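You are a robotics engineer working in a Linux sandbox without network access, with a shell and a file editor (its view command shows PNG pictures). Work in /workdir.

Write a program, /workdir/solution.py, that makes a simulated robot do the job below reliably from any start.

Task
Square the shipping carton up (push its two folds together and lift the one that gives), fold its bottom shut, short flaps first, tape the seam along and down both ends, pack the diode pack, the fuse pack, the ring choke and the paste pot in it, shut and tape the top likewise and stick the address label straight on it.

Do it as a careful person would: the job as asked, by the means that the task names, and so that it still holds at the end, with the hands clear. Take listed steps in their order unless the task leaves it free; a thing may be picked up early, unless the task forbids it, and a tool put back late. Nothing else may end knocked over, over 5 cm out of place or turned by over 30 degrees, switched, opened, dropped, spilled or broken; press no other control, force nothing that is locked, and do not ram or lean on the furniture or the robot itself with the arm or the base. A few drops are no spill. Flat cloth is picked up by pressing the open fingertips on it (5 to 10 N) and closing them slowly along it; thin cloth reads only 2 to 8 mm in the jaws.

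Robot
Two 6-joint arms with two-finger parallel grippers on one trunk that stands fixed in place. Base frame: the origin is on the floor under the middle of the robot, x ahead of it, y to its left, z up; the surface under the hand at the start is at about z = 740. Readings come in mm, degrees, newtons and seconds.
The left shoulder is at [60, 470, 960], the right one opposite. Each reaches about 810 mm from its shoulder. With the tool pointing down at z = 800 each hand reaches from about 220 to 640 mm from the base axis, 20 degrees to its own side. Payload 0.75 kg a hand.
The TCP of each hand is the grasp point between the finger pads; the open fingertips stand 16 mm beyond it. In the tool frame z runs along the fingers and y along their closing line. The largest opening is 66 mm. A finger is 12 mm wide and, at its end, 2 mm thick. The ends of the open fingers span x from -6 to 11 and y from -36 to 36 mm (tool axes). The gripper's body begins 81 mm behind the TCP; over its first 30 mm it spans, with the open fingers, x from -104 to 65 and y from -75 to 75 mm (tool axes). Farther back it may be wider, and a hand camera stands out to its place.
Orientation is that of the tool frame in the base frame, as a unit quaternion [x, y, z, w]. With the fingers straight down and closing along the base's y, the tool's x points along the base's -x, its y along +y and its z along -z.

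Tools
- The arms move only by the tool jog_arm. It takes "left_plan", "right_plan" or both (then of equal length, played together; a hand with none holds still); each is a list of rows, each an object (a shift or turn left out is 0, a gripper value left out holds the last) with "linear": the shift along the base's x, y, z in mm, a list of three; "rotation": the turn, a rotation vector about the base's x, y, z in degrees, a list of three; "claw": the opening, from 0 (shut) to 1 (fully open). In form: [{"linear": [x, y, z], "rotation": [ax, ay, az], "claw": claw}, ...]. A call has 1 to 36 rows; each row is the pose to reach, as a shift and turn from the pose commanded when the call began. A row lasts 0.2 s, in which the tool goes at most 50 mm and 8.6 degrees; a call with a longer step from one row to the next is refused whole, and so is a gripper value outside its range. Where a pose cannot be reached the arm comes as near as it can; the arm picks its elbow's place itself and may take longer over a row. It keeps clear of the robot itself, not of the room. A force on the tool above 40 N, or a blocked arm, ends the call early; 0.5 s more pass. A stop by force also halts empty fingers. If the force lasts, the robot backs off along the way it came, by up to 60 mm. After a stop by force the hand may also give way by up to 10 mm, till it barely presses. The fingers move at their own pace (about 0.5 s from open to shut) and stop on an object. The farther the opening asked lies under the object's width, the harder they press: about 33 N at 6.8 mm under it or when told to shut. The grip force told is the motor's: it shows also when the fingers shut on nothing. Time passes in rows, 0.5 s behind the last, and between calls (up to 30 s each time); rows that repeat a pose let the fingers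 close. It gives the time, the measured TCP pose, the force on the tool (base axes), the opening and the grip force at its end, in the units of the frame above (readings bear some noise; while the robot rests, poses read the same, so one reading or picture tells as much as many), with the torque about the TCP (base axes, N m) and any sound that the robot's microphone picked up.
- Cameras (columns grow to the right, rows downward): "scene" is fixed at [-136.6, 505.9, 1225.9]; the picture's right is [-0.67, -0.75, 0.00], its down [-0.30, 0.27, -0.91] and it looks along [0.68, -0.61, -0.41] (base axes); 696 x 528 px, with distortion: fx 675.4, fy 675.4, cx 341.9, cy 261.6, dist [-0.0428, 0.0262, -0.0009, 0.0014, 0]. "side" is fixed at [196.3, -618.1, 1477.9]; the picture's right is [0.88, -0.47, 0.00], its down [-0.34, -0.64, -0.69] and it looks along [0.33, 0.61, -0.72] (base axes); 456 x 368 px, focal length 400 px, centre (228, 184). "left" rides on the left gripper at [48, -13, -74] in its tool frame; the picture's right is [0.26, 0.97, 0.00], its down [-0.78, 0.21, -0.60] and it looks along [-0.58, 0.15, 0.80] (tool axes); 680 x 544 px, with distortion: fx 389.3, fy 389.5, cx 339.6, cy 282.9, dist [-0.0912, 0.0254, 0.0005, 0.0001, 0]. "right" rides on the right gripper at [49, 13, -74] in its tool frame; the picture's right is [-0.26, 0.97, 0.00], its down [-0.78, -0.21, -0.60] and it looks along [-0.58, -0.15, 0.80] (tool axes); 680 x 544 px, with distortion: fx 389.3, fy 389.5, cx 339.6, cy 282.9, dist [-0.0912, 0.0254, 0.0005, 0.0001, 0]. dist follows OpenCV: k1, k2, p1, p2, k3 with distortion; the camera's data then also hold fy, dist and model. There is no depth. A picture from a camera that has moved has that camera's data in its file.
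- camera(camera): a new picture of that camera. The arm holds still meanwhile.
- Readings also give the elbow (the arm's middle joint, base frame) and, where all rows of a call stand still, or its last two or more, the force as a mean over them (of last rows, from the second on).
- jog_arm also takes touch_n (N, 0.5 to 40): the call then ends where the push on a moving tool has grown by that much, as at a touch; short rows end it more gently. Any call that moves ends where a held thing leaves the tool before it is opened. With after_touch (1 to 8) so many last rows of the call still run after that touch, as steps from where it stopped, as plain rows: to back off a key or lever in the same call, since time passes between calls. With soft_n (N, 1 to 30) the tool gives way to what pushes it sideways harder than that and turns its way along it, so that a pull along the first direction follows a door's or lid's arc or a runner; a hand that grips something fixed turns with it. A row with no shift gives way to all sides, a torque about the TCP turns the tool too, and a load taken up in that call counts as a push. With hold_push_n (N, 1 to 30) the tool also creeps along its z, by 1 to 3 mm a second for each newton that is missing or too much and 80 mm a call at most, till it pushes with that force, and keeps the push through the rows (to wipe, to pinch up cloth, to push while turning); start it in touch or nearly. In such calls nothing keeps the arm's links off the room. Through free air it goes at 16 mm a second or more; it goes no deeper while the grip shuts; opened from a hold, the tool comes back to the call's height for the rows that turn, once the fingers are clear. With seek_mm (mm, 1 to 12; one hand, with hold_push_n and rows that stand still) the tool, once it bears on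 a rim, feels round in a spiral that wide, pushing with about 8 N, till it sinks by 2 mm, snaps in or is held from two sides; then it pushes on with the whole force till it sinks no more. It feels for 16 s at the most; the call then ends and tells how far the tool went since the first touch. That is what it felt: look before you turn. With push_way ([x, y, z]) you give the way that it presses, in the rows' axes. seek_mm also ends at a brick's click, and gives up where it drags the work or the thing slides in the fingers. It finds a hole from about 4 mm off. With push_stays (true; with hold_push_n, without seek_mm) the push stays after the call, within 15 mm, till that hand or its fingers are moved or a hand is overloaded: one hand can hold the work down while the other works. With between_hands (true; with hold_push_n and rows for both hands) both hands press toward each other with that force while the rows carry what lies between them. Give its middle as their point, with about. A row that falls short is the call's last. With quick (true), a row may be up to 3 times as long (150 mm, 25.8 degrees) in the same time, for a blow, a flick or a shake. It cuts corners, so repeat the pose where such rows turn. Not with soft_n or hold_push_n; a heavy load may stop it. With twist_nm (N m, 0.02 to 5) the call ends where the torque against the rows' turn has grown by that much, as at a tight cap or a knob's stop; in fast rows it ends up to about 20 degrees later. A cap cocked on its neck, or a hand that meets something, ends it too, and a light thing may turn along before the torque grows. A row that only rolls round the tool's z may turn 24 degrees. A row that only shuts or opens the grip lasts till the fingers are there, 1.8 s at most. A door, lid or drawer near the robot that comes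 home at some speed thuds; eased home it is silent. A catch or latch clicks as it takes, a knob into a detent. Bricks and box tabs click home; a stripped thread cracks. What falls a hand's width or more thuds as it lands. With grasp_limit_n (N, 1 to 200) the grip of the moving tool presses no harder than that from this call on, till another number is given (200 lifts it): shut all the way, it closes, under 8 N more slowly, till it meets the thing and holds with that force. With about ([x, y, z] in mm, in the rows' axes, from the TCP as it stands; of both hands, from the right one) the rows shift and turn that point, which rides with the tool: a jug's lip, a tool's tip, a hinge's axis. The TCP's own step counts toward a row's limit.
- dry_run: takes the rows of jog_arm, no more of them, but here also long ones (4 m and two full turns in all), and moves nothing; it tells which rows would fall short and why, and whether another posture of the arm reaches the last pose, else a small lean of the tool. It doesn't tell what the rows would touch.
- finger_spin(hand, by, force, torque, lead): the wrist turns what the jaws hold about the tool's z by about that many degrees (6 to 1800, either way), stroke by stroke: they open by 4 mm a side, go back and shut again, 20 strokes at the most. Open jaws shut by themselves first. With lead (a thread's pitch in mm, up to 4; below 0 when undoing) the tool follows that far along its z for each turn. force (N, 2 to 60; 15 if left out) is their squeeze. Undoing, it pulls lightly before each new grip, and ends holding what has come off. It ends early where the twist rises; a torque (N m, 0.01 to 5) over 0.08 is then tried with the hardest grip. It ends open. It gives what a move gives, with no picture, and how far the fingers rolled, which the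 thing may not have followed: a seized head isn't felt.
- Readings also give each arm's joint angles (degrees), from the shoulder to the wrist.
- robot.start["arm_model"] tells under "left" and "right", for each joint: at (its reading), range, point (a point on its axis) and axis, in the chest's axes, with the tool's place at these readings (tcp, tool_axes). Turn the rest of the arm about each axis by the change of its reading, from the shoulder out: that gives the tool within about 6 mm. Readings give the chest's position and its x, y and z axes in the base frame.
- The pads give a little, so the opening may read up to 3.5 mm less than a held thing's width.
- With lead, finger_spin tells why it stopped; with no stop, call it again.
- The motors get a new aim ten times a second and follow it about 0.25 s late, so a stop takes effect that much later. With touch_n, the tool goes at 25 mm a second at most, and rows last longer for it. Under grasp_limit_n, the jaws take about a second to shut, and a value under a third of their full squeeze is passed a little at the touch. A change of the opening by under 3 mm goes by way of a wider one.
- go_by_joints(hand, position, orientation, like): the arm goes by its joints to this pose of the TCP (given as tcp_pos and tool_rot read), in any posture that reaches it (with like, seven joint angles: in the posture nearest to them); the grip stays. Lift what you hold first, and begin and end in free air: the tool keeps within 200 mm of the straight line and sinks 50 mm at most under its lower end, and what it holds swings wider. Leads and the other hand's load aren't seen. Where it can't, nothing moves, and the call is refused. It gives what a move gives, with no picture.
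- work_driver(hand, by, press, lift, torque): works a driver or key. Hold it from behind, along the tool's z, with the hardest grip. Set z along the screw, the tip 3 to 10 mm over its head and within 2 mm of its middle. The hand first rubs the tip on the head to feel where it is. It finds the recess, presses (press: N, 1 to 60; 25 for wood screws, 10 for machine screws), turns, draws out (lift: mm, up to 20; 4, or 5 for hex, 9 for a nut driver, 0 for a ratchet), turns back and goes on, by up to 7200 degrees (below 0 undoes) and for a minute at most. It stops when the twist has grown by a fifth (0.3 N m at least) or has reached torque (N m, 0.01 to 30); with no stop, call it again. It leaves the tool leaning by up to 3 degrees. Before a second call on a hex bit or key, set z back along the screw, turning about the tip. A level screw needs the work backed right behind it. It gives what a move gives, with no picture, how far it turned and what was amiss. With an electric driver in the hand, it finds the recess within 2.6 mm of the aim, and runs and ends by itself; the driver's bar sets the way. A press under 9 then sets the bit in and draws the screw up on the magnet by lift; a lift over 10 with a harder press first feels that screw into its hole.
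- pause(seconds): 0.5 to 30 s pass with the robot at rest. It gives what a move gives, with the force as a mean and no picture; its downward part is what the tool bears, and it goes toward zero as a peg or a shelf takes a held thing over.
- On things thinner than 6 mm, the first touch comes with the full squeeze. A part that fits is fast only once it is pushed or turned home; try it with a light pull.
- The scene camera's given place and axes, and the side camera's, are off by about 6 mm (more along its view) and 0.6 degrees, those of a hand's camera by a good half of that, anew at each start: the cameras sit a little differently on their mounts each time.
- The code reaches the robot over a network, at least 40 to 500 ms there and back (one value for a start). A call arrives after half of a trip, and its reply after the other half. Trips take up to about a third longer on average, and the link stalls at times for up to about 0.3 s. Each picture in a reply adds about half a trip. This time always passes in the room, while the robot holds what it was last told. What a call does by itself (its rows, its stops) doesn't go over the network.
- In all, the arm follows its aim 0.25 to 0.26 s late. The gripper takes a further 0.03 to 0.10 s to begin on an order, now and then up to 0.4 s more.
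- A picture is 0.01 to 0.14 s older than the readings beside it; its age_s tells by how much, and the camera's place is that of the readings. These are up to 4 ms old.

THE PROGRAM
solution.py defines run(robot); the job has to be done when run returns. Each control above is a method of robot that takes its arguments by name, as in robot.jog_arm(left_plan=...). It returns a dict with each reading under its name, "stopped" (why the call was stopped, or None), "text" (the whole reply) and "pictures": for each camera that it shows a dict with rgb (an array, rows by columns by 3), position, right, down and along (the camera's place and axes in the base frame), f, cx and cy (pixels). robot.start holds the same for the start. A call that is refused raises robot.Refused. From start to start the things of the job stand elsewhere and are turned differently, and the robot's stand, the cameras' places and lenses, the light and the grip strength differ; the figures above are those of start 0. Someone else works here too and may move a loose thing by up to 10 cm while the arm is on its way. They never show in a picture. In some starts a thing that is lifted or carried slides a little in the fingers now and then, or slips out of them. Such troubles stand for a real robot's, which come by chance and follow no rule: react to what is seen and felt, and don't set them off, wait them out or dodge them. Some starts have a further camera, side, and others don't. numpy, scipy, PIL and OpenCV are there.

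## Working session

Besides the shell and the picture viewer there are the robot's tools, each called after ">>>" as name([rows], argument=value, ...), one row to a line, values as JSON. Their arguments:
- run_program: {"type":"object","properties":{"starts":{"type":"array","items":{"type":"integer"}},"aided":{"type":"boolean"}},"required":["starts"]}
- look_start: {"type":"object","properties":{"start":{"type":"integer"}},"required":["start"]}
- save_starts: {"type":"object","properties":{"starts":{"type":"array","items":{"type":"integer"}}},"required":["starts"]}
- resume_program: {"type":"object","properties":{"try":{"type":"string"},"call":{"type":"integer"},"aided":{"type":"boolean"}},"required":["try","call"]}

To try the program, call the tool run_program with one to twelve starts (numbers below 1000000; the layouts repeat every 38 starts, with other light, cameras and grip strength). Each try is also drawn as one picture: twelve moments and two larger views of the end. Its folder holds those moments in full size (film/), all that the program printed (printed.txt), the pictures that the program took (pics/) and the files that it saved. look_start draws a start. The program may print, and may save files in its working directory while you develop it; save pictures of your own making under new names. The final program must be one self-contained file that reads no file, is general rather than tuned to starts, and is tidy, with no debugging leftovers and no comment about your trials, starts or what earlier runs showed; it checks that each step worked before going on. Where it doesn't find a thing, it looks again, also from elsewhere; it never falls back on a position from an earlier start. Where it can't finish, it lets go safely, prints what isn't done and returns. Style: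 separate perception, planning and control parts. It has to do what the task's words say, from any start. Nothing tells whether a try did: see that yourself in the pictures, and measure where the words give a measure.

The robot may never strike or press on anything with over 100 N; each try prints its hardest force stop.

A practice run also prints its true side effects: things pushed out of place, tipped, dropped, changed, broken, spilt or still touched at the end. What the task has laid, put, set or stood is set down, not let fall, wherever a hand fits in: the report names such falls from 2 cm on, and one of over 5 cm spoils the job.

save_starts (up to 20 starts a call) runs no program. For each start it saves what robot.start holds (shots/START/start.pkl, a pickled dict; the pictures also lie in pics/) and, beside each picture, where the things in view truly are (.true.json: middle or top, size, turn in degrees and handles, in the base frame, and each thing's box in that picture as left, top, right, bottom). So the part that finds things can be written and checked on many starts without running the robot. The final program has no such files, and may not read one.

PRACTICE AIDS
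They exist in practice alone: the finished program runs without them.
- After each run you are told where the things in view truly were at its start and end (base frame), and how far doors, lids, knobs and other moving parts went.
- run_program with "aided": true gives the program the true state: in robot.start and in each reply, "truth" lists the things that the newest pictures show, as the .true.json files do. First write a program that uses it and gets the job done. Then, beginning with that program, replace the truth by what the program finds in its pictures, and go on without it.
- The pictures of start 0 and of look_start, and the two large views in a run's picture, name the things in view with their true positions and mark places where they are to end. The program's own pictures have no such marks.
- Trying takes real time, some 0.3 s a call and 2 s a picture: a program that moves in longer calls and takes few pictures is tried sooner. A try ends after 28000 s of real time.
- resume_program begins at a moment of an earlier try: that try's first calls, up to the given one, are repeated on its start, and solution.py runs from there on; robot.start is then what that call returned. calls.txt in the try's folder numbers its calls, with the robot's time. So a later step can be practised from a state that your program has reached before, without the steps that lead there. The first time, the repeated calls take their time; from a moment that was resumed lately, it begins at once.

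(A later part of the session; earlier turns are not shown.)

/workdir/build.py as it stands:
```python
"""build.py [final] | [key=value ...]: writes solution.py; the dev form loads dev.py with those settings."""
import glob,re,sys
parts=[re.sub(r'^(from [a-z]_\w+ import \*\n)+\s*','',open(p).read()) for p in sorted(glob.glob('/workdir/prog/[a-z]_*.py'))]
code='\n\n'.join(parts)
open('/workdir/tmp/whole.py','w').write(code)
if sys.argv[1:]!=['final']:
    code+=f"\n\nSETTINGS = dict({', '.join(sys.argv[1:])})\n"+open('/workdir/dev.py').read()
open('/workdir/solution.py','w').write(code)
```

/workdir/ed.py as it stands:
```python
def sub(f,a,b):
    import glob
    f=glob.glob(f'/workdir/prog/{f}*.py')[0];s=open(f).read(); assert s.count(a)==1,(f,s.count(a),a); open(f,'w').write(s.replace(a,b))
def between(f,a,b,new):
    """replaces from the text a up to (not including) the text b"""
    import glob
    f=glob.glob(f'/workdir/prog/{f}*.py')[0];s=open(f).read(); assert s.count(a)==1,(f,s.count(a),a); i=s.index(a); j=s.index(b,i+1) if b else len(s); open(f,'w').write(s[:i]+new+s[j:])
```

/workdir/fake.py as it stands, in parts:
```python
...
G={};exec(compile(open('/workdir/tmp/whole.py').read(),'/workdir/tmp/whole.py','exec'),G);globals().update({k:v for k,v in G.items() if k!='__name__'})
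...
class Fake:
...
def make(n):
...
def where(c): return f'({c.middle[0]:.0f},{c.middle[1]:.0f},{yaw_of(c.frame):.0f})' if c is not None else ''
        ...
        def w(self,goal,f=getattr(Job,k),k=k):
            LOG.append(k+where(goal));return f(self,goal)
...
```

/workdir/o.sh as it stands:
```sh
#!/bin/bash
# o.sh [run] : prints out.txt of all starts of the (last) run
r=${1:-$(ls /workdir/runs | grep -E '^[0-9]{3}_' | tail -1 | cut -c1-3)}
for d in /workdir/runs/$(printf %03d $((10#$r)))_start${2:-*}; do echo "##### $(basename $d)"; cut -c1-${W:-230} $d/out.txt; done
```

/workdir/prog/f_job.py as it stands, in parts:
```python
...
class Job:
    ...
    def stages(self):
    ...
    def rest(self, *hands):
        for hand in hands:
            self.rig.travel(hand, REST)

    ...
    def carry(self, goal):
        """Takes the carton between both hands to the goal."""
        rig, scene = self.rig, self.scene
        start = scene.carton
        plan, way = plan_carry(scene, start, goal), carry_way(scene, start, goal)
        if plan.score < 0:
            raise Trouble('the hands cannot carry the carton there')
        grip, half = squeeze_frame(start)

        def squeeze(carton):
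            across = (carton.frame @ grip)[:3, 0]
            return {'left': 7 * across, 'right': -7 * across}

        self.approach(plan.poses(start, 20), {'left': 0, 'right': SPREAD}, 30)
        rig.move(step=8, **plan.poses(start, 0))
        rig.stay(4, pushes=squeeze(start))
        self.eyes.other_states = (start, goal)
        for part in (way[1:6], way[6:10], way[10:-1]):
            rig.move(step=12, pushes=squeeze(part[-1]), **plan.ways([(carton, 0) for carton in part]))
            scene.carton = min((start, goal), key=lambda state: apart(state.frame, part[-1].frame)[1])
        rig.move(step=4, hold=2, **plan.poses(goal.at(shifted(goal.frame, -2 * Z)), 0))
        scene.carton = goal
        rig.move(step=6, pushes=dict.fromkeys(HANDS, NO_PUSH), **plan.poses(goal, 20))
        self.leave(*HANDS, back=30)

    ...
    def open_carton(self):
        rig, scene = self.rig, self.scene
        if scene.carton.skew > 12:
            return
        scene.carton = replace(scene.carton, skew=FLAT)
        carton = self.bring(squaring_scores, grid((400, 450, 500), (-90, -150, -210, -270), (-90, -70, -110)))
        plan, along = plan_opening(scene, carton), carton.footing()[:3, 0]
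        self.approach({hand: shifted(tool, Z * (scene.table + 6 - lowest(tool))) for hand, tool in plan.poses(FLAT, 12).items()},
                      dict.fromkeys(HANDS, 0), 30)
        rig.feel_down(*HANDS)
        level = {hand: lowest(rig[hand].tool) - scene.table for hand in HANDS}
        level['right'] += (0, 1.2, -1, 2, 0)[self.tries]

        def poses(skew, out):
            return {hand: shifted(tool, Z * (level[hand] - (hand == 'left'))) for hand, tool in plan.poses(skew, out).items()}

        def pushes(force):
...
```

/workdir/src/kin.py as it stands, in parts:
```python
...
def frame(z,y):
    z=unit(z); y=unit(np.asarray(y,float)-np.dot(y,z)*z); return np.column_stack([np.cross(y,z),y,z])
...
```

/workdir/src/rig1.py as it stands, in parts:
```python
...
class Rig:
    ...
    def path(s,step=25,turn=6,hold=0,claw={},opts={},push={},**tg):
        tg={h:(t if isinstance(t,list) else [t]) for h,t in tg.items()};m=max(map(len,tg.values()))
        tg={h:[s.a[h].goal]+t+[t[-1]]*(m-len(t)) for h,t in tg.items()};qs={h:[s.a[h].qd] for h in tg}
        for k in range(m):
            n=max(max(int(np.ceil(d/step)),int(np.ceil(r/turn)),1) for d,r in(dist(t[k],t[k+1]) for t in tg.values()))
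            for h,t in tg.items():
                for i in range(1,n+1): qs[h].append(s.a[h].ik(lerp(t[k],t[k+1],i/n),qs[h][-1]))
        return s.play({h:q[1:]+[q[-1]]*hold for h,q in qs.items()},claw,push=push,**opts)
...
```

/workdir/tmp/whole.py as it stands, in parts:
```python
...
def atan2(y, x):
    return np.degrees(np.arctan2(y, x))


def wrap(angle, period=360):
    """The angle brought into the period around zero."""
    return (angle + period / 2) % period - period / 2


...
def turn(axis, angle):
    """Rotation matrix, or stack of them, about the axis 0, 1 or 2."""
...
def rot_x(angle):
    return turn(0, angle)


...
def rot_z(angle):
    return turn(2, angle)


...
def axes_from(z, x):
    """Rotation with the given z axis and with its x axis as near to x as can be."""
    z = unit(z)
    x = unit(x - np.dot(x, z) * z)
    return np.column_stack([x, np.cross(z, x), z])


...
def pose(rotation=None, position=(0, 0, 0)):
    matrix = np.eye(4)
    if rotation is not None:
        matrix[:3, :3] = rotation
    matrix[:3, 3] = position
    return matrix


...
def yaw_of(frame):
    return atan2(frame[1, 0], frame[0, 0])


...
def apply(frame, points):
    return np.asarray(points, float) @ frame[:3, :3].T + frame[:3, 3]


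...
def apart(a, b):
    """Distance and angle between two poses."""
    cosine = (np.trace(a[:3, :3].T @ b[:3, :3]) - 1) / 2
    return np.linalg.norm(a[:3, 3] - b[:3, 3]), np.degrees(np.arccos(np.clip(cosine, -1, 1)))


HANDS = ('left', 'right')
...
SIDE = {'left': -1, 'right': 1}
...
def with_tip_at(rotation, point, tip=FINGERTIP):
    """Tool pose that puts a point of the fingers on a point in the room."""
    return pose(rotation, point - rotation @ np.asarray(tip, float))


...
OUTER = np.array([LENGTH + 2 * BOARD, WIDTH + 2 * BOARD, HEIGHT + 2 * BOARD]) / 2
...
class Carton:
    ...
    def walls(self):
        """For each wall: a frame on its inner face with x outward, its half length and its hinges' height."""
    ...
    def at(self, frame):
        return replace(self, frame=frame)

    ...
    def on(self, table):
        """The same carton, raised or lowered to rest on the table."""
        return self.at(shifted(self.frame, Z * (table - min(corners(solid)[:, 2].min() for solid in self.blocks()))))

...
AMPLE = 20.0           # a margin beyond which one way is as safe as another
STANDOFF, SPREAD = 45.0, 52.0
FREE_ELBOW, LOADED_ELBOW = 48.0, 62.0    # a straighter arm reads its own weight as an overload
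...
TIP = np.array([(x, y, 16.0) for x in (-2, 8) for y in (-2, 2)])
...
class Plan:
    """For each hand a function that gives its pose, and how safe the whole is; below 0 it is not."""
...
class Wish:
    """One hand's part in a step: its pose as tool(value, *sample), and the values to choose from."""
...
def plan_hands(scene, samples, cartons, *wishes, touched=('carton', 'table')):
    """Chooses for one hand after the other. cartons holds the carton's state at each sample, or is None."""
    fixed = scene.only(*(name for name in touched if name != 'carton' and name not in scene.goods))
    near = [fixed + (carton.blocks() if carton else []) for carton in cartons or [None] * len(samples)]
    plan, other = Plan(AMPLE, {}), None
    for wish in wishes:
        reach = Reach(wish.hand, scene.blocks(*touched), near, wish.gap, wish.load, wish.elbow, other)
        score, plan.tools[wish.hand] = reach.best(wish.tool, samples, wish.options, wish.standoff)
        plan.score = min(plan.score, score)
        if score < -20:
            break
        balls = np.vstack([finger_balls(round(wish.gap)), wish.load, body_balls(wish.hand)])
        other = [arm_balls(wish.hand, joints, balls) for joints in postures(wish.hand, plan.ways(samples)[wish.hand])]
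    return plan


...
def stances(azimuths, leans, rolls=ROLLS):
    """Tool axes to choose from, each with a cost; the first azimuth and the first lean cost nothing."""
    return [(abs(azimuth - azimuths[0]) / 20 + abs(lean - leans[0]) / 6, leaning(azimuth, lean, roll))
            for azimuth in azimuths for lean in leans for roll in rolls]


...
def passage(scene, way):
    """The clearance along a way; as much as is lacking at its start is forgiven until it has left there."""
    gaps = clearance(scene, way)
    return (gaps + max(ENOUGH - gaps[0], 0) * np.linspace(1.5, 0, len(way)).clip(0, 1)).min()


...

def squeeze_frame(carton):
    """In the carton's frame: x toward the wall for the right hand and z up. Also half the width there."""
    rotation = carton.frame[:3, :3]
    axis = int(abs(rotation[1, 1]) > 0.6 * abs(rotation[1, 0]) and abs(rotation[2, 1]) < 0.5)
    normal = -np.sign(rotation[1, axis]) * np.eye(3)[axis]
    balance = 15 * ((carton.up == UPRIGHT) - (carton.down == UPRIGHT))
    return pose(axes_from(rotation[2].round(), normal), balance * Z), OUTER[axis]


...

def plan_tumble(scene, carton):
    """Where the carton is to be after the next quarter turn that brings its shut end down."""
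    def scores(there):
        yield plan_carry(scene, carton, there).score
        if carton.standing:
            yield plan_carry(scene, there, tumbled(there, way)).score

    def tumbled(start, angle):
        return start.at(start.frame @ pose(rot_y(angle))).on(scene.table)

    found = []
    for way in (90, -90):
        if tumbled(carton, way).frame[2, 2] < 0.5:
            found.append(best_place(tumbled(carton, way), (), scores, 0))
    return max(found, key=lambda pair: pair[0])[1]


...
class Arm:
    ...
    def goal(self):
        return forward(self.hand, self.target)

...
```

```bash
cd /workdir; ./o.sh; cut -c1-420 tmp/f1.txt
```

```text
##### 052_start0
== 0 calibrating the cameras call 0 t0 real 0
== 1 finding the things call 36 t114 real 161
== 2 opening the carton call 52 t0 real 213
52   drag [ 474. -126.] -90
73   see mine[474 -56 740]y-90 sk2 up[0 0 0 0] -> mine[476 -48 740]y-92 sk3 up[0 0 0 0] | true lw=2 c[473 -57 742]y-92t0
96   see mine[476 -48 742]y-92 sk21 up[0 0 0 0] -> mine[470 -46 742]y-91 sk23 up[0 0 0 0] | true lw=23 c[468 -55 742]y-91t0
== 3 squaring the carton call 96 t0 real 335
116   see mine[470 -46 742]y-91 sk90 up[0 0 0 0] -> mine[480 -39 742]y-88 sk92 up[0 0 0 0] | true lw=92 c[478 -48 742]y-89t0
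== 4 standing the carton up call 116 t0 real 433
116   carry [480. -39.] -88
136   see mine[408 -42 856]y-88 sk90 up[0 0 0 0] -> mine[454 -15 742]y-87 sk78 up[0 0 0 0] | true lw=77 c[454 -21 742]y-88t0
the carton does not stand on its flaps
142   see mine[454 -15 742]y-87 sk78 up[0 0 0 0] -> mine[455 -14 742]y-87 sk78 up[0 0 0 0] | true lw=77 c[454 -21 742]y-88t0
157   see mine[455 -14 742]y-87 sk90 up[0 0 0 0] -> mine[461 -12 742]y-86 sk92 up[0 0 0 0] | true lw=92 c[460 -20 742]y-87t0
157   carry [456. -24.] -85
177   see mine[385 -30 856]y-85 sk90 up[0 0 0 0] -> mine[445  -2 742]y-90 sk78 up[0 0 0 0] | true lw=78 c[444  -9 742]y-91t0
the carton does not stand on its flaps
177 FAILED ("Trouble(Trouble('the carton does not stand on its flaps'))", ['attempt'])
== end call 177 t0 real 655 cpu 48
##### 052_start27
== 0 calibrating the cameras call 0 t0 real 0
== 1 finding the things call 36 t110 real 161
== 2 opening the carton call 52 t0 real 221
52   drag [ 388. -210.] -110
73   see mine[ 412 -144  741]y-110 sk2 up[0 0 0 0] -> mine[ 414 -140  741]y-107 sk2 up[0 0 0 0] | true lw=2 c[ 416 -138  742]y-107t0
100   see mine[ 414 -140  742]y-107 sk21 up[0 0 0 0] -> mine[ 410 -141  742]y-106 sk22 up[0 0 0 0] | true lw=22 c[ 413 -139  742]y-106t0
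== 3 squaring the carton call 100 t0 real 355
116   see mine[ 410 -141  742]y-106 sk90 up[0 0 0 0] -> mine[ 420 -131  742]y-106 sk91 up[0 0 0 0] | true lw=92 c[ 421 -131  742]y-106t0
== 4 standing the carton up call 116 t0 real 449
116   carry [ 418. -132.] -90
137   see mine[ 346 -132  856]y-90 sk90 up[0 0 0 0] -> mine[ 339 -133  856]y-67 sk66 up[0 0 0 0] | true lw=67 c[ 341 -132  856]y-68t90
== 5 folding the short bottom flaps call 137 t0 real 534
the carton is not where it was seen
146   see mine[ 339 -133  856]y-67 sk66 up[0 0 0 0] -> mine[ 340 -133  856]y-68 sk66 up[0 0 1 0] | true lw=67 c[ 341 -132  856]y-68t90
the carton is not where it was seen
155   see mine[ 340 -133  856]y-68 sk66 up[0 0 1 0] -> mine[ 340 -133  856]y-67 sk66 up[0 0 1 0] | true lw=67 c[ 341 -132  856]y-68t90
the carton was not found
the carton was not found
202 FAILED ("Trouble(Trouble('the carton was not found'))", ['attempt'])
== end call 202 t0 real 726 cpu 62
##### 052_start9
== 0 calibrating the cameras call 0 t0 real 0
== 1 finding the things call 36 t110 real 162
== 2 opening the carton call 60 t0 real 235
86   see mine[470 -56 744]y-90 sk21 up[0 0 0 0] -> mine[466 -54 744]y-89 sk22 up[0 0 0 0] | true lw=22 c[473 -51 742]y-89t0
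== 3 squaring the carton call 86 t0 real 297
102   see mine[466 -54 744]y-89 sk90 up[0 0 0 0] -> mine[473 -44 744]y-87 sk92 up[0 0 0 0] | true lw=92 c[479 -41 742]y-86t0
== 4 standing the carton up call 102 t0 real 366
102   carry [473. -45.] -87
121   see mine[401 -48 858]y-87 sk90 up[0 0 0 0] -> mine[464 -38 744]y-62 sk86 up[0 0 0 0] | true lw=77 c[461 -17 742]y-61t0
the carton does not stand on its flaps
127   see mine[464 -38 744]y-62 sk86 up[0 0 0 0] -> mine[456 -21 744]y-62 sk78 up[0 0 0 0] | true lw=77 c[461 -17 742]y-61t0
142   see mine[456 -21 744]y-62 sk90 up[0 0 0 0] -> mine[454 -21 744]y-63 sk92 up[0 0 0 0] | true lw=92 c[460 -17 742]y-63t0
142   carry [454. -24.] -75
159   see mine[385 -43 858]y-75 sk90 up[0 0 0 0] -> mine[446 -10 744]y-79 sk82 up[0 0 0 0] | true lw=75 c[449   9 744]y-78t1
the carton does not stand on its flaps
159 FAILED ("Trouble(Trouble('the carton does not stand on its flaps'))", ['attempt'])
== end call 159 t0 real 608 cpu 47
3 FAIL 2 opening the carton ['[0:0s]', '[1:1s]', 'drag(474,-186,-90)', 'drag(474,-186,-90)', 'drag(474,-186,-90)', 'drag(474,-186,-90)', 'drag(474,-186,-90)', 'drag(474,-186,-90)'] (Trouble('the carton does not go where it is led'), ['open_carton', 'bring'])
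9 FAIL 6 folding the long bottom flaps ['[0:0s]', '[1:0s]', '[2:1s]', '[3:1s]', 'carry(477,-53,-90)', '[4:5s]', '[5:1s]'] Traceback (most recent call last):
  File "/workdir/tmp/whole.py", line 1156, in best_place
    consider(place)
    ~~~~~~~~^^^^^^^
  File "/workdir/tmp/whole.py", line 1147, in consider
    for part in itertools.chain([ENOUGH], scores(there)):
                ~~~~~~~~~~~~~~~^^^^^^^^^^^^^^^^^^^^^^^^^
  File "/workdir/tmp/whole.py", line 1506, in long_flap_scores
    yield plan_second_long_flap(scene, carton, first.tools['left'](90, 0, 0)).score
                                               ~~~~~~~~~~~^^^^^^^^
KeyError: 'left'

15 FAIL 2 opening the carton ['[0:0s]', '[1:1s]'] (Trouble('there is no room for the carton'), ['open_carton', 'bring'])
16 FAIL 2 opening the carton ['[0:0s]', '[1:1s]'] (Trouble('there is no room for the carton'), ['open_carton', 'bring'])
27 ok [0:0s] [1:0s] drag(388,-210,-110) [2:10s] [3:6s] carry(404,-144,-90) [4:17s] [5:1s] draw(408,-158,-0) [6:4s] [7:2s] carry(408,-158,-0) carry(408,-158,180) [8:4s] draw(460,-184,0) [9:3s] [10:2s] [11:2s] [12:2s] draw(456,-132,-60) [13:8s] draw(420,-170,0) [14:4s] [15:1s] carry(416,-130,-25) [16:10s] {'calls': 441, 'rows': 4628, 'pics': 101} 77s
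34 FAIL 6 folding the long bottom flaps ['[0:0s]', '[1:0s]', '[2:2s]', '[3:1s]', 'carry(492,-48,-90)', '[4:10s]', '[5:1s]'] Traceback (most recent call last):
  File "/workdir/tmp/whole.py", line 1156, in best_place
    consider(place)
    ~~~~~~~~^^^^^^^
  File "/workdir/tmp/whole.py", line 1147, in consider
    for part in itertools.chain([ENOUGH], scores(there)):
                ~~~~~~~~~~~~~~~^^^^^^^^^^^^^^^^^^^^^^^^^
  File "/workdir/tmp/whole.py", line 1506, in long_flap_scores
    yield plan_second_long_flap(scene, carton, first.tools['left'](90, 0, 0)).score
                                               ~~~~~~~~~~~^^^^^^^^
KeyError: 'left'

1 ok [0:0s] [1:0s] drag(424,-138,-105) [2:8s] [3:6s] carry(442,-72,-95) [4:15s] [5:1s] draw(408,-158,-0) [6:4s] [7:2s] carry(408,-158,-0) carry(408,-158,180) [8:5s] draw(412,-244,0) [9:3s] [10:2s] [11:2s] [12:2s] draw(406,-168,-50) [13:9s] draw(420,-170,0) [14:5s] [15:2s] carry(416,-130,-25) [16:10s] {'calls': 442, 'rows': 4486, 'pics': 101} 75s
2 ok [0:0s] [1:0s] drag(412,-162,-110) [2:5s] [3:3s] carry(430,-96,-95) [4:13s] [5:1s] draw(408,-158,0) [6:3s] [7:1s] carry(408,-158,0) carry(408,-158,-180) [8:3s] draw(412,-244,0) [9:2s] [10:1s] [11:1s] [12:2s] draw(406,-168,-50) [13:7s] draw(420,-170,0) [14:4s] [15:1s] carry(416,-130,-25) [16:8s] {'calls': 441, 'rows': 4462, 'pics': 101} 57s
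4 ok [0:0s] [1:0s] drag(450,-150,-110) [2:5s] [3:1s] carry(468,-72,-90) [4:16s] [5:1s] draw(408,-158,-0) [6:3s] [7:1s] carry(408,-158,-0) carry(408,-158,180) [8:4s] draw(412,-244,0) [9:2s] [10:2s] [11:2s] [12:1s] draw(406,-168,-50) [13:8s] draw(420,-170,0) [14:4s] [15:1s] carry(416,-130,-25) [16:10s] {'calls': 440, 'rows': 4498, 'pics': 101} 61s
5 FAIL 2 opening the carton ['[0:0s]', '[1:0s]'] (Trouble('there is no room for the carton'), ['open_carton', 'bring'])
6 FAIL 2 opening the carton ['[0:0s]', '[1:0s]'] (Trouble('there is no room for the carton'), ['open_carton', 'bring'])
7 ok [0:0s] [1:0s] [2:1s] [3:1s] carry(467,-67,-88) [4:3s] [5:1s] draw(408,-158,0) [6:2s] [7:1s] carry(408,-158,0) carry(408,-158,-180) [8:3s] draw(412,-244,0) [9:2s] [10:1s] [11:1s] [12:2s] draw(406,-168,-50) [13:7s] draw(420,-170,0) [14:3s] [15:1s] carry(416,-130,-25) [16:7s] {'calls': 425, 'rows': 4237, 'pics': 98} 35s
8 FAIL 6 folding the long bottom flaps ['[0:0s]', '[1:0s]', 'drag(488,-90,-90)', '[2:4s]', '[3:1s]', 'carry(488,-20,-90)', '[4:3s]', '[5:1s]'] Traceback (most recent call last):
  File "/workdir/tmp/whole.py", line 1156, in best_place
    consider(place)
    ~~~~~~~~^^^^^^^
  File "/workdir/tmp/whole.py", line 1147, in consider
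    for part in itertools.chain([ENOUGH], scores(there)):
                ~~~~~~~~~~~~~~~^^^^^^^^^^^^^^^^^^^^^^^^^
  File "/workdir/tmp/whole.py", line 1506, in long_flap_scores
    yield plan_second_long_flap(scene, carton, first.tools['left'](90, 0, 0)).score
                                               ~~~~~~~~~~~^^^^^^^^
KeyError: 'left'

10 FAIL 2 opening the carton ['[0:0s]', '[1:0s]', 'drag(424,-114,-105)', 'drag(424,-114,-105)', 'drag(424,-114,-105)', 'drag(424,-114,-105)', 'drag(424,-114,-105)', 'drag(424,-114,-105)'] (Trouble('the carton does not go where it is led'), ['open_carton', 'bring'])
11 FAIL 2 opening the carton ['[0:0s]', '[1:0s]'] (Trouble('there is no room for the carton'), ['open_carton', 'bring'])
12 FAIL 10 packing the fuse pack ['[0:0s]', '[1:0s]', 'drag(424,-198,-100)', '[2:6s]', '[3:2s]', 'carry(442,-108,-90)', '[4:8s]', '[5:1s]', 'draw(408,-158,-0)', '[6:3s]', '[7:2s]', 'carry(408,-158,-0)', 'carry(408,-158,180)', '[8:4s]', 'draw(412,-280,0)', '[9:2s]'] (Trouble('the fuse pack is out of reach'), ['pack', 'fetch_good', 'take'])
13 FAIL 2 opening the carton ['[0:0s]', '[1:0s]'] (Trouble('there is no room for the carton'), ['open_carton', 'bring'])
14 ok [0:0s] [1:0s] drag(437,-149,-98) [2:9s] [3:1s] carry(442,-84,-95) [4:10s] [5:1s] draw(408,-158,0) [6:3s] [7:2s] carry(408,-158,0) carry(408,-158,-180) [8:4s] draw(412,-244,-0) [9:3s] [10:2s] [11:2s] [12:2s] draw(406,-168,-50) [13:8s] draw(420,-170,0) [14:5s] [15:1s] carry(416,-130,-25) [16:9s] {'calls': 439, 'rows': 4366, 'pics': 101} 61s
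```

```bash
cd /workdir; for s in 0 9 27; do grep 'carry>' runs/052_start$s/trace.txt | grep -v -E 'travel|settle|leave' | sed 's/stand_up>_w>carry>//' | cut -c1-170; echo; done; grep -n -B3 -A40 'def run\|def job' runs/025_start0/solution.py | tail -60
```

```text
121 t317 approach>move |l [477 87 814] e[1 -1 1] F[-8 6 3] g0 |r [484 -164 815] e[0 1 1] F[-5 -3 4] g52 lw=92 c[478 -48 742]y-89t0
125 t321 move |l [475 68 816] e[-1 1 2] F[-8 5 3] g0 |r [486 -147 814] e[3 -1 1] F[-5 -3 5] g52 lw=90 c[478 -48 742]y-89t0
126 t323 stay |r [486 -147 814] e[3 -2 0] F[-4 -7 4] g52 |l [475 67 816] e[-1 0 3] F[-6 10 4] g0 lw=89 c[479 -47 742]y-89t0
127 t325 move |l [472 69 879] e[-4 1 -5] F[1 5 -8] g0 |r [486 -145 883] e[3 1 -1] F[1 -5 -7] g52 lw=86 c[439 -46 818]y-87t30
128 t328 move |l [469 63 896] e[-7 -4 -3] F[3 2 -7] g0 |r [484 -144 901] e[1 2 2] F[-8 -6 1] g52 lw=71 c[400 -40 848]y-78t56
129 t330 move |l [464 53 884] e[-12 -14  6] F[1 1 6] g0 |r [477 -132 881] e[-5 13 3] F[-10 -4  2] g52 lw=52 c[430 -23 828]y-72t35
130 t332 move |l [462 54 857] e[-14 -14  3] F[-5 3 2] g0 |r [476 -133 857] e[-6 13 3] F[-3 -3 2] g52 lw=52 c[432 -28 808]y-76t27
131 t334 move |l [474 89 855] e[-1 1 -1] F[11 -7 -5] g0 |r [485 -168 856] e[1 -2 0] F[11 4 -6] g52 lw=77 c[454 -21 742]y-88t0
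162 t427 approach>move |l [450 112 815] e[-2 -2 1] F[-8 5 5] g0 |r [470 -138 812] e[0 1 -1] F[-5 -3 4] g52 lw=92 c[460 -20 742]y-87t0
166 t431 move |l [455 96 814] e[2 2 0] F[-7 6 3] g0 |r [469 -118 817] e[0 0 3] F[-6 -3 4] g52 lw=91 c[460 -20 742]y-87t0
167 t433 stay |r [470 -119 817] e[1 0 3] F[-2 -7 3] g52 |l [456 94 814] e[3 1 0] F[-3 7 3] g0 lw=90 c[461 -19 742]y-87t0
168 t436 move |l [448 90 877] e[-3 0 -7] F[2 3 -7] g0 |r [464 -119 887] e[-3 3 3] F[2 -4 -6] g52 lw=75 c[461 -13 788]y-84t10
169 t438 move |l [447 85 893] e[-2 -1 -6] F[1 3 -8] g0 |r [464 -123 904] e[-2 3 5] F[-9 -7 1] g52 lw=72 c[433 -10 805]y-81t18
170 t440 move |l [440 75 877] e[-6 -7 -1] F[1 0 4] g0 |r [455 -117 883] e[-10 13  5] F[-10 -4  1] g52 lw=59 c[427  -9 799]y-83t23
171 t442 move |l [439 75 854] e[-8 -7 0] F[-5 4 3] g0 |r [456 -117 856] e[-9 13 2] F[-6 -4 2] g52 lw=60 c[443  -9 772]y-92t18
172 t444 move |l [447 103 852] e[2 1 -4] F[9 -7 -6] g0 |r [466 -150 857] e[-1 -1 1] F[11 4 -6] g52 lw=78 c[444  -9 742]y-91t0

107 t259 approach>move |l [465 82 816] e[-1 0 0] F[-8 5 4] g0 |r [481 -170 815] e[2 1 -1] F[-7 -3 4] g52 lw=92 c[479 -41 742]y-86t0
110 t262 move |l [468 63 816] e[0 1 0] F[-9 7 4] g0 |r [481 -153 818] e[2 -2 2] F[-7 -4 6] g52 lw=90 c[480 -41 742]y-86t0
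111 t264 stay |l [469 63 816] e[1 1 -1] F[-9 11 4] g0 |r [482 -152 818] e[3 -1 2] F[-5 -9 5] g52 lw=90 c[481 -41 742]y-86t0
112 t266 move |l [465 62 878] e[-2 0 -8] F[-1 6 -8] g0 |r [479 -150 889] e[1 1 3] F[1 -4 -7] g52 lw=80 c[453 -40 799]y-84t22
113 t268 move |l [465 61 897] e[-2 -1 -5] F[2 4 -8] g0 |r [480 -151 905] e[1 0 4] F[-9 -7 0] g52 lw=79 c[437 -38 821]y-82t33
114 t271 move |l [468 58 886] e[0 -3 6] F[3 5 8] g0 |r [483 -153 886] e[4 -2 6] F[-10 -10  3] g52 lw=76 c[415 -33 827]y-80t53
115 t273 move |l [456 48 860] e[-11 -13  3] F[1 1 5] g0 |r [471 -138 862] e[-7 13 6] F[2 -1 3] g52 ftf=4 lw=50 c[435 -25 831]y-67t48
116 t274 move |l [466 82 855] e[0 0 -3] F[10 -7 -4] g0 |r [481 -172 860] e[2 -1 2] F[13 4 -6] g52 lw=77 c[461 -17 742]y-61t1
147 t372 approach>move |l [397 94 817] e[0 0 1] F[-7 4 4] g0 |r [511 -133 816] e[-1 1 0] F[-8 -2 5] g52 lw=92 c[460 -17 742]y-63t0
148 t373 move |l [406 78 816] e[1 3 0] F[-8 7 4] g0 |r [503 -117 814] e[1 -1 -2] F[7 2 -6] g52 lw=90 c[460 -17 742]y-63t0
149 t374 stay |l [406 77 815] e[1 2 -1] F[-10 10  4] g0 |r [503 -117 814] e[0 -1 -2] F[6 -4 -5] g52 lw=90 c[460 -18 742]y-63t0
150 t377 move |l [407 73 885] e[-5 -5 -1] F[-1 0 -8] g0 |r [483 -105 885] e[-12 16 -2] F[2 -2 -7] g52 ltf=2 lw=58 c[454   4 807]y-61t22
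151 t379 move |l [413 73 903] e[-7 -6 1] F[-10  7  0] g0 |r [477 -109 902] e[-12 16  0] F[-10 -6  0] g52 ltf=2 lw=57 c[440   2 812]y-59t22
152 t381 move |l [419 73 882] e[-7 -7 2] F[-10  6  1] g0 |r [468 -110 882] e[-13 17  2] F[-14 -6  0] g52 ltf=2 lw=55 c[445  12 783]y-77t18
153 t384 move |l [421 72 860] e[-5 -8 3] F[2 -1 5] g0 |r [470 -113 858] e[-11 15  2] F[3 -1 3] g52 lw=55 c[447  10 771]y-79t16
154 t385 move |l [421 99 857] e[0 0 -1] F[10 -6 -6] g0 |r [487 -147 856] e[0 0 -2] F[12 6 -5] g52 lw=75 c[449   9 744]y-78t1

121 t336 approach>move |l [453 -9 814] e[-2 0 1] F[-8 8 4] g0 |r [386 -253 814] e[1 -1 0] F[-4 -2 5] g52 lw=92 c[ 421 -131  742]y-106t0
125 t341 move |l [450 -28 814] e[1 0 0] F[-10  9  4] g0 |r [393 -234 814] e[3 -1 0] F[-5 -4 4] g52 lw=92 c[ 421 -131  742]y-106t0
126 t342 stay |r [393 -234 813] e[2 0 -1] F[-4 -6 2] g52 |l [451 -29 814] e[1 -1 0] F[-2 9 3] g0 lw=91 c[ 422 -130  742]y-107t0
127 t345 move |l [434 -30 878] e[-5 -4 -6] F[12 -7 -6] g0 |r [403 -235 885] e[3 1 1] F[-6 -5 2] g52 lw=72 c[ 386 -112  806]y-94t24
128 t347 move |l [424 -28 893] e[-4 -3 -6] F[13 -8 -3] g0 |r [411 -235 901] e[2 2 2] F[-7 -5 1] g52 lw=71 c[ 358 -110  839]y-87t45
129 t349 move |l [408 -35 879] e[-9 -10  1] F[2 -1 3] g0 |r [415 -230 880] e[-2 9 3] F[-9 -2 3] g52 lw=63 c[ 342 -124  866]y-69t89
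130 t351 move |l [408 -35 856] e[-10 -10  2] F[2 -2 5] g0 |r [417 -229 858] e[-1 9 5] F[-6 -1 4] g52 lw=63 c[ 341 -126  856]y-67t90
131 t353 move |l [420 -6 851] e[2 0 -4] F[10 -11 -5] g0 |r [420 -259 857] e[2 -1 1] F[6 1 -6] g52 lw=67 c[ 341 -132  856]y-68t90

1-import sys; sys.path.insert(0,'/workdir/src')
2-from rig2 import *
3:def job(g):
4-    C=cframe(g);u,w,z=C[:3,:3].T
5-    B=C@pose(np.eye(3),[0,0,73.5])     # box centre
6-    cb=lambda B:carton_boxes(B@pose(Rx(90),[0,0,0]))
7-    g.w['carton']=cb(B)
8-    def hand(h,B,d,az,lean):
9-        s=SIGN[h];a=np.array([0,-sn(az),cs(az)]);n=np.array([s,0,0.])
10-        T=B@tip(framex(-a*cs(lean)-n*sn(lean),-n),[s*(103.5+d),0,5],(8,0,16))
11-        if h=='left': T=tip(Rz(-90)@framex(-a*cs(lean)-n*sn(lean),-n),app(T,(8,0,16)),(8,0,16))
12-        return T
13-    g.path(left=[sh(g.L.goal,-w*40+z*15),sh(g.L.goal,-w*45+z*70)],right=sh(g.R.goal,z*70))
14-    Bs=[]
15-    for a in np.arange(0,91,7.5):
16-        h=73.5*cs(a)+115*sn(a)+8;s=a/90
17-        Bs.append(pose(Rz(-83-7*s)@Rx(-a),[B[0,3]*(1-s)+420*s,B[1,3]*(1-s)-90*s,742+h]))
18-    g.gapc=dict(left=0,right=56);par={}
19-    for h in HANDS:
20-        c=sorted([(rate(g,h,[hand(h,b,d,az,le) for b,d in [(B,25)]+[(b,0) for b in Bs]],cw=[cb(b) for b in [B]+Bs]),az,le) for az in(-30,-15,0,15,30,45,60) for le in(35,40,45,55,65,75)],key=lambda x:-x[0][0])
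21-        g.say(h,c[:5]);par[h]=c[0]
22-    hands=lambda B,d:{h:hand(h,B,d,*par[h][1:]) for h in HANDS}
23-    for h,T in hands(B,25).items(): g.goto(h,T,claw=.85*(h=='right'),br=par[h][0][1])
24-    g.settle('left','right');g.rep('over');g.pic('scene')
25-    g.path(**hands(B,-2),step=8);g.rep('touch');g.path(**hands(B,-14),step=8);g.rep('squeeze')
26-    P=[hands(b,-14) for b in Bs];g.w['carton']=[]
27-    g.path(**{h:[p[h] for p in P[:7]] for h in HANDS},step=12);g.rep('45');g.pic('scene')
28-    g.path(**{h:[p[h] for p in P[7:]] for h in HANDS},step=12);g.rep('90')
29-    B=pose(Rz(-90)@Rx(-90),[420,-90,742+113]);g.w['carton']=cb(B);g.path(**hands(B,-14),step=4);g.rep('down')
30-    g.path(**hands(B,30),step=8);g.rep('free');g.pic('scene');g.pic('side')
31-run=session(job,(23,82))
```

```bash
cd /workdir; python - <<'E'
from ed import *
between('d_s','def squeeze_frame','def plan_tumble','''def squeeze_frame(start, goal):
    """In the carton's frame: the middle between the fingertips, x toward the right hand's wall and z up.

    For a quarter turn it lies low on the side that is to rise, so that the carton's own weight turns it.
    Also returns half the width there and the angle of that turn.
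    """
    rotation = start.frame[:3, :3]
    axis = int(abs(rotation[1, 1]) > 0.6 * abs(rotation[1, 0]) and abs(rotation[2, 1]) < 0.5)
    up, rising = rotation[2].round(), goal.frame[2, :3].round()
    axes = axes_from(up, -np.sign(rotation[1, axis]) * np.eye(3)[axis])
    roll = atan2(rising @ axes[:, 1], rising @ up)
    if start.loose:
        point = 36 * rising - 28 * up
    else:
        point = np.where(rising - up == (0, 0, 0), 0, (rising * (84, 0, 92) - up * (48, 0, 66)))
    return pose(axes, point * (abs(roll) > 1)), OUTER[axis], roll


def carry_way(scene, start, goal):
    """The carton lifted, rolled about the line between the hands, and set down."""
    grip, _, roll = squeeze_frame(start, goal)
    first, last = (carton.frame @ pose(grip[:3, :3]) for carton in (start, goal))
    swing = wrap(yaw_of(last) - yaw_of(first))
    frames = [pose(rot_z(yaw_of(first) + share * swing) @ rot_x(share * roll) @ grip[:3, :3].T,
                   (1 - share) * first[:3, 3] + share * last[:3, 3]) for share in np.linspace(0, 1, 13)]
    lifts = np.interp(range(13), (0, 7, 10, 12), (3, 16, 16, 6)) * (abs(roll) > 1)
    return [start] + [start.at(frame).on(scene.table + lift) for frame, lift in zip(frames, lifts)] + [goal]


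def pivoting(rotation, point, normal):
    """Tool pose whose foremost fingertip corner, or the middle of such an edge, meets a face at the point."""
    depths = TIP @ rotation.T @ normal
    return with_tip_at(rotation, point, np.average(TIP, 0, np.exp((depths.min() - depths) / 0.4)))


def plan_carry(scene, start, goal):
    """A fingertip on each of two opposite walls. The right hand turns with the carton, so as not to brake it."""
    grip, half, roll = squeeze_frame(start, goal)
    way = carry_way(scene, start, goal)

    def left(value, carton, out):
        held = carton.frame @ grip
        follows, stance = value
        level = rot_z(yaw_of(held if follows else start.frame @ grip))
        return pivoting(level @ stance, apply(held, -(half + out) * X), -held[:3, 0])

    def right(stance, carton, out):
        return carton.frame @ grip @ pivoting(stance, (half + out) * X, X)

    turning = abs(wrap(yaw_of(goal.frame @ grip) - yaw_of(start.frame @ grip))) > 15
    rolls = (-180, -120, -60, 0, 60, 120)
    pivots = [(cost, (follows, stance)) for follows in ((1, 0) if turning else (1,))
              for cost, stance in stances((180, 160, 200, 140, 220), (45, 35, 55, 65), rolls)]
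    drivers = [(cost + abs(tilt) / 20, rot_x(tilt - roll / 2) @ stance) for tilt in (0, -15, 15, -30, 30)
               for cost, stance in stances((0,), (50, 40, 60), rolls)]
    cartons = [way[k] for k in (0, 0, 4, 7, 10, -1, -1)]
    plan = plan_hands(scene, list(zip(cartons, (20, 0, 0, 0, 0, 0, 20))), cartons,
                      Wish('left', left, pivots, standoff=30), Wish('right', right, drivers, standoff=30))
    return Plan(min(plan.score, passage(scene, way[1::2])), plan.tools)


''')
sub('d_s',"np.where(rising - up == (0, 0, 0), 0, (rising * (84, 0, 92) - up * (48, 0, 66)))","rising * (84, 0, 92) - up * (48, 0, 0) + Z * (66 * abs(up[2]))")
sub('f_',"grip, half = squeeze_frame(start)\n","grip, _, roll = squeeze_frame(start, goal)\n")
sub('f_',"return {'left': 7 * across, 'right': -7 * across}","return {hand: -SIDE[hand] * (5 if start.loose else 7) * across for hand in HANDS}")
sub('f_',"grip, _, roll = squeeze_frame(start, goal)\n","grip, *_ = squeeze_frame(start, goal)\n")
sub('f_',"{'left': 0, 'right': SPREAD}, 30)","dict.fromkeys(HANDS, 0), 30)")
sub('d_p',"STANDOFF, SPREAD = 45.0, 52.0","STANDOFF = 45.0")
sub('d_s',"""        if score < -20:
            break
""","""        if score < -20:
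            return Plan(score, {other.hand: functools.partial(other.tool, other.options[0][1]) for other in wishes} | plan.tools)
""")
sub('d_s',"{other.hand: functools.partial(other.tool, other.options[0][1]) for other in wishes}","{rest.hand: functools.partial(rest.tool, rest.options[0][1]) for rest in wishes}")
E
grep -n SPREAD prog/*; cat > tmp/t.py <<'E'
import sys;sys.path.insert(0,'/workdir')
from fake import *
job=make(0)
_p=G['plan_carry'];_c=Job.carry
def c(self,goal):
    s=self.scene;g,h,r=squeeze_frame(s.carton,goal);p=_p(s,s.carton,goal);W=carry_way(s,s.carton,goal)
    print('carry',g[:3,3],h,r,p.score,[apply(w.frame@g,(0,0,0)).round().tolist() for w in W[::3]+W[-1:]],apart(W[-2].frame,goal.frame));_c(self,goal)
Job.carry=c
for name,stage in job.stages()[:9]: stage()
E
python build.py final; python tmp/t.py
```

```text
carry [  0. -28.  36.] 103.5 -90.0 14.429335508497957 [[440.0, -56.0, 786.0], [434.0, -56.0, 830.0], [430.0, -56.0, 881.0], [434.0, -56.0, 910.0], [444.0, -56.0, 907.0], [448.0, -56.0, 892.0]] (np.float64(6.0), np.float64(0.0))
carry [-84.   0.  66.] 73.5 -90.0 14.006230678199993 [[324.0, -158.0, 922.0], [344.0, -158.0, 969.0], [382.0, -158.0, 1008.0], [423.0, -158.0, 1007.0], [462.0, -158.0, 960.0], [474.0, -158.0, 928.0]] (np.float64(6.0), np.float64(0.0))
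carry [ 48.   0. -92.] 73.5 -90.0 15.655398998851538 [[316.0, -158.0, 796.0], [307.0, -158.0, 835.0], [306.0, -158.0, 878.0], [320.0, -158.0, 903.0], [348.0, -158.0, 897.0], [360.0, -158.0, 881.0]] (np.float64(6.0), np.float64(0.0))
```

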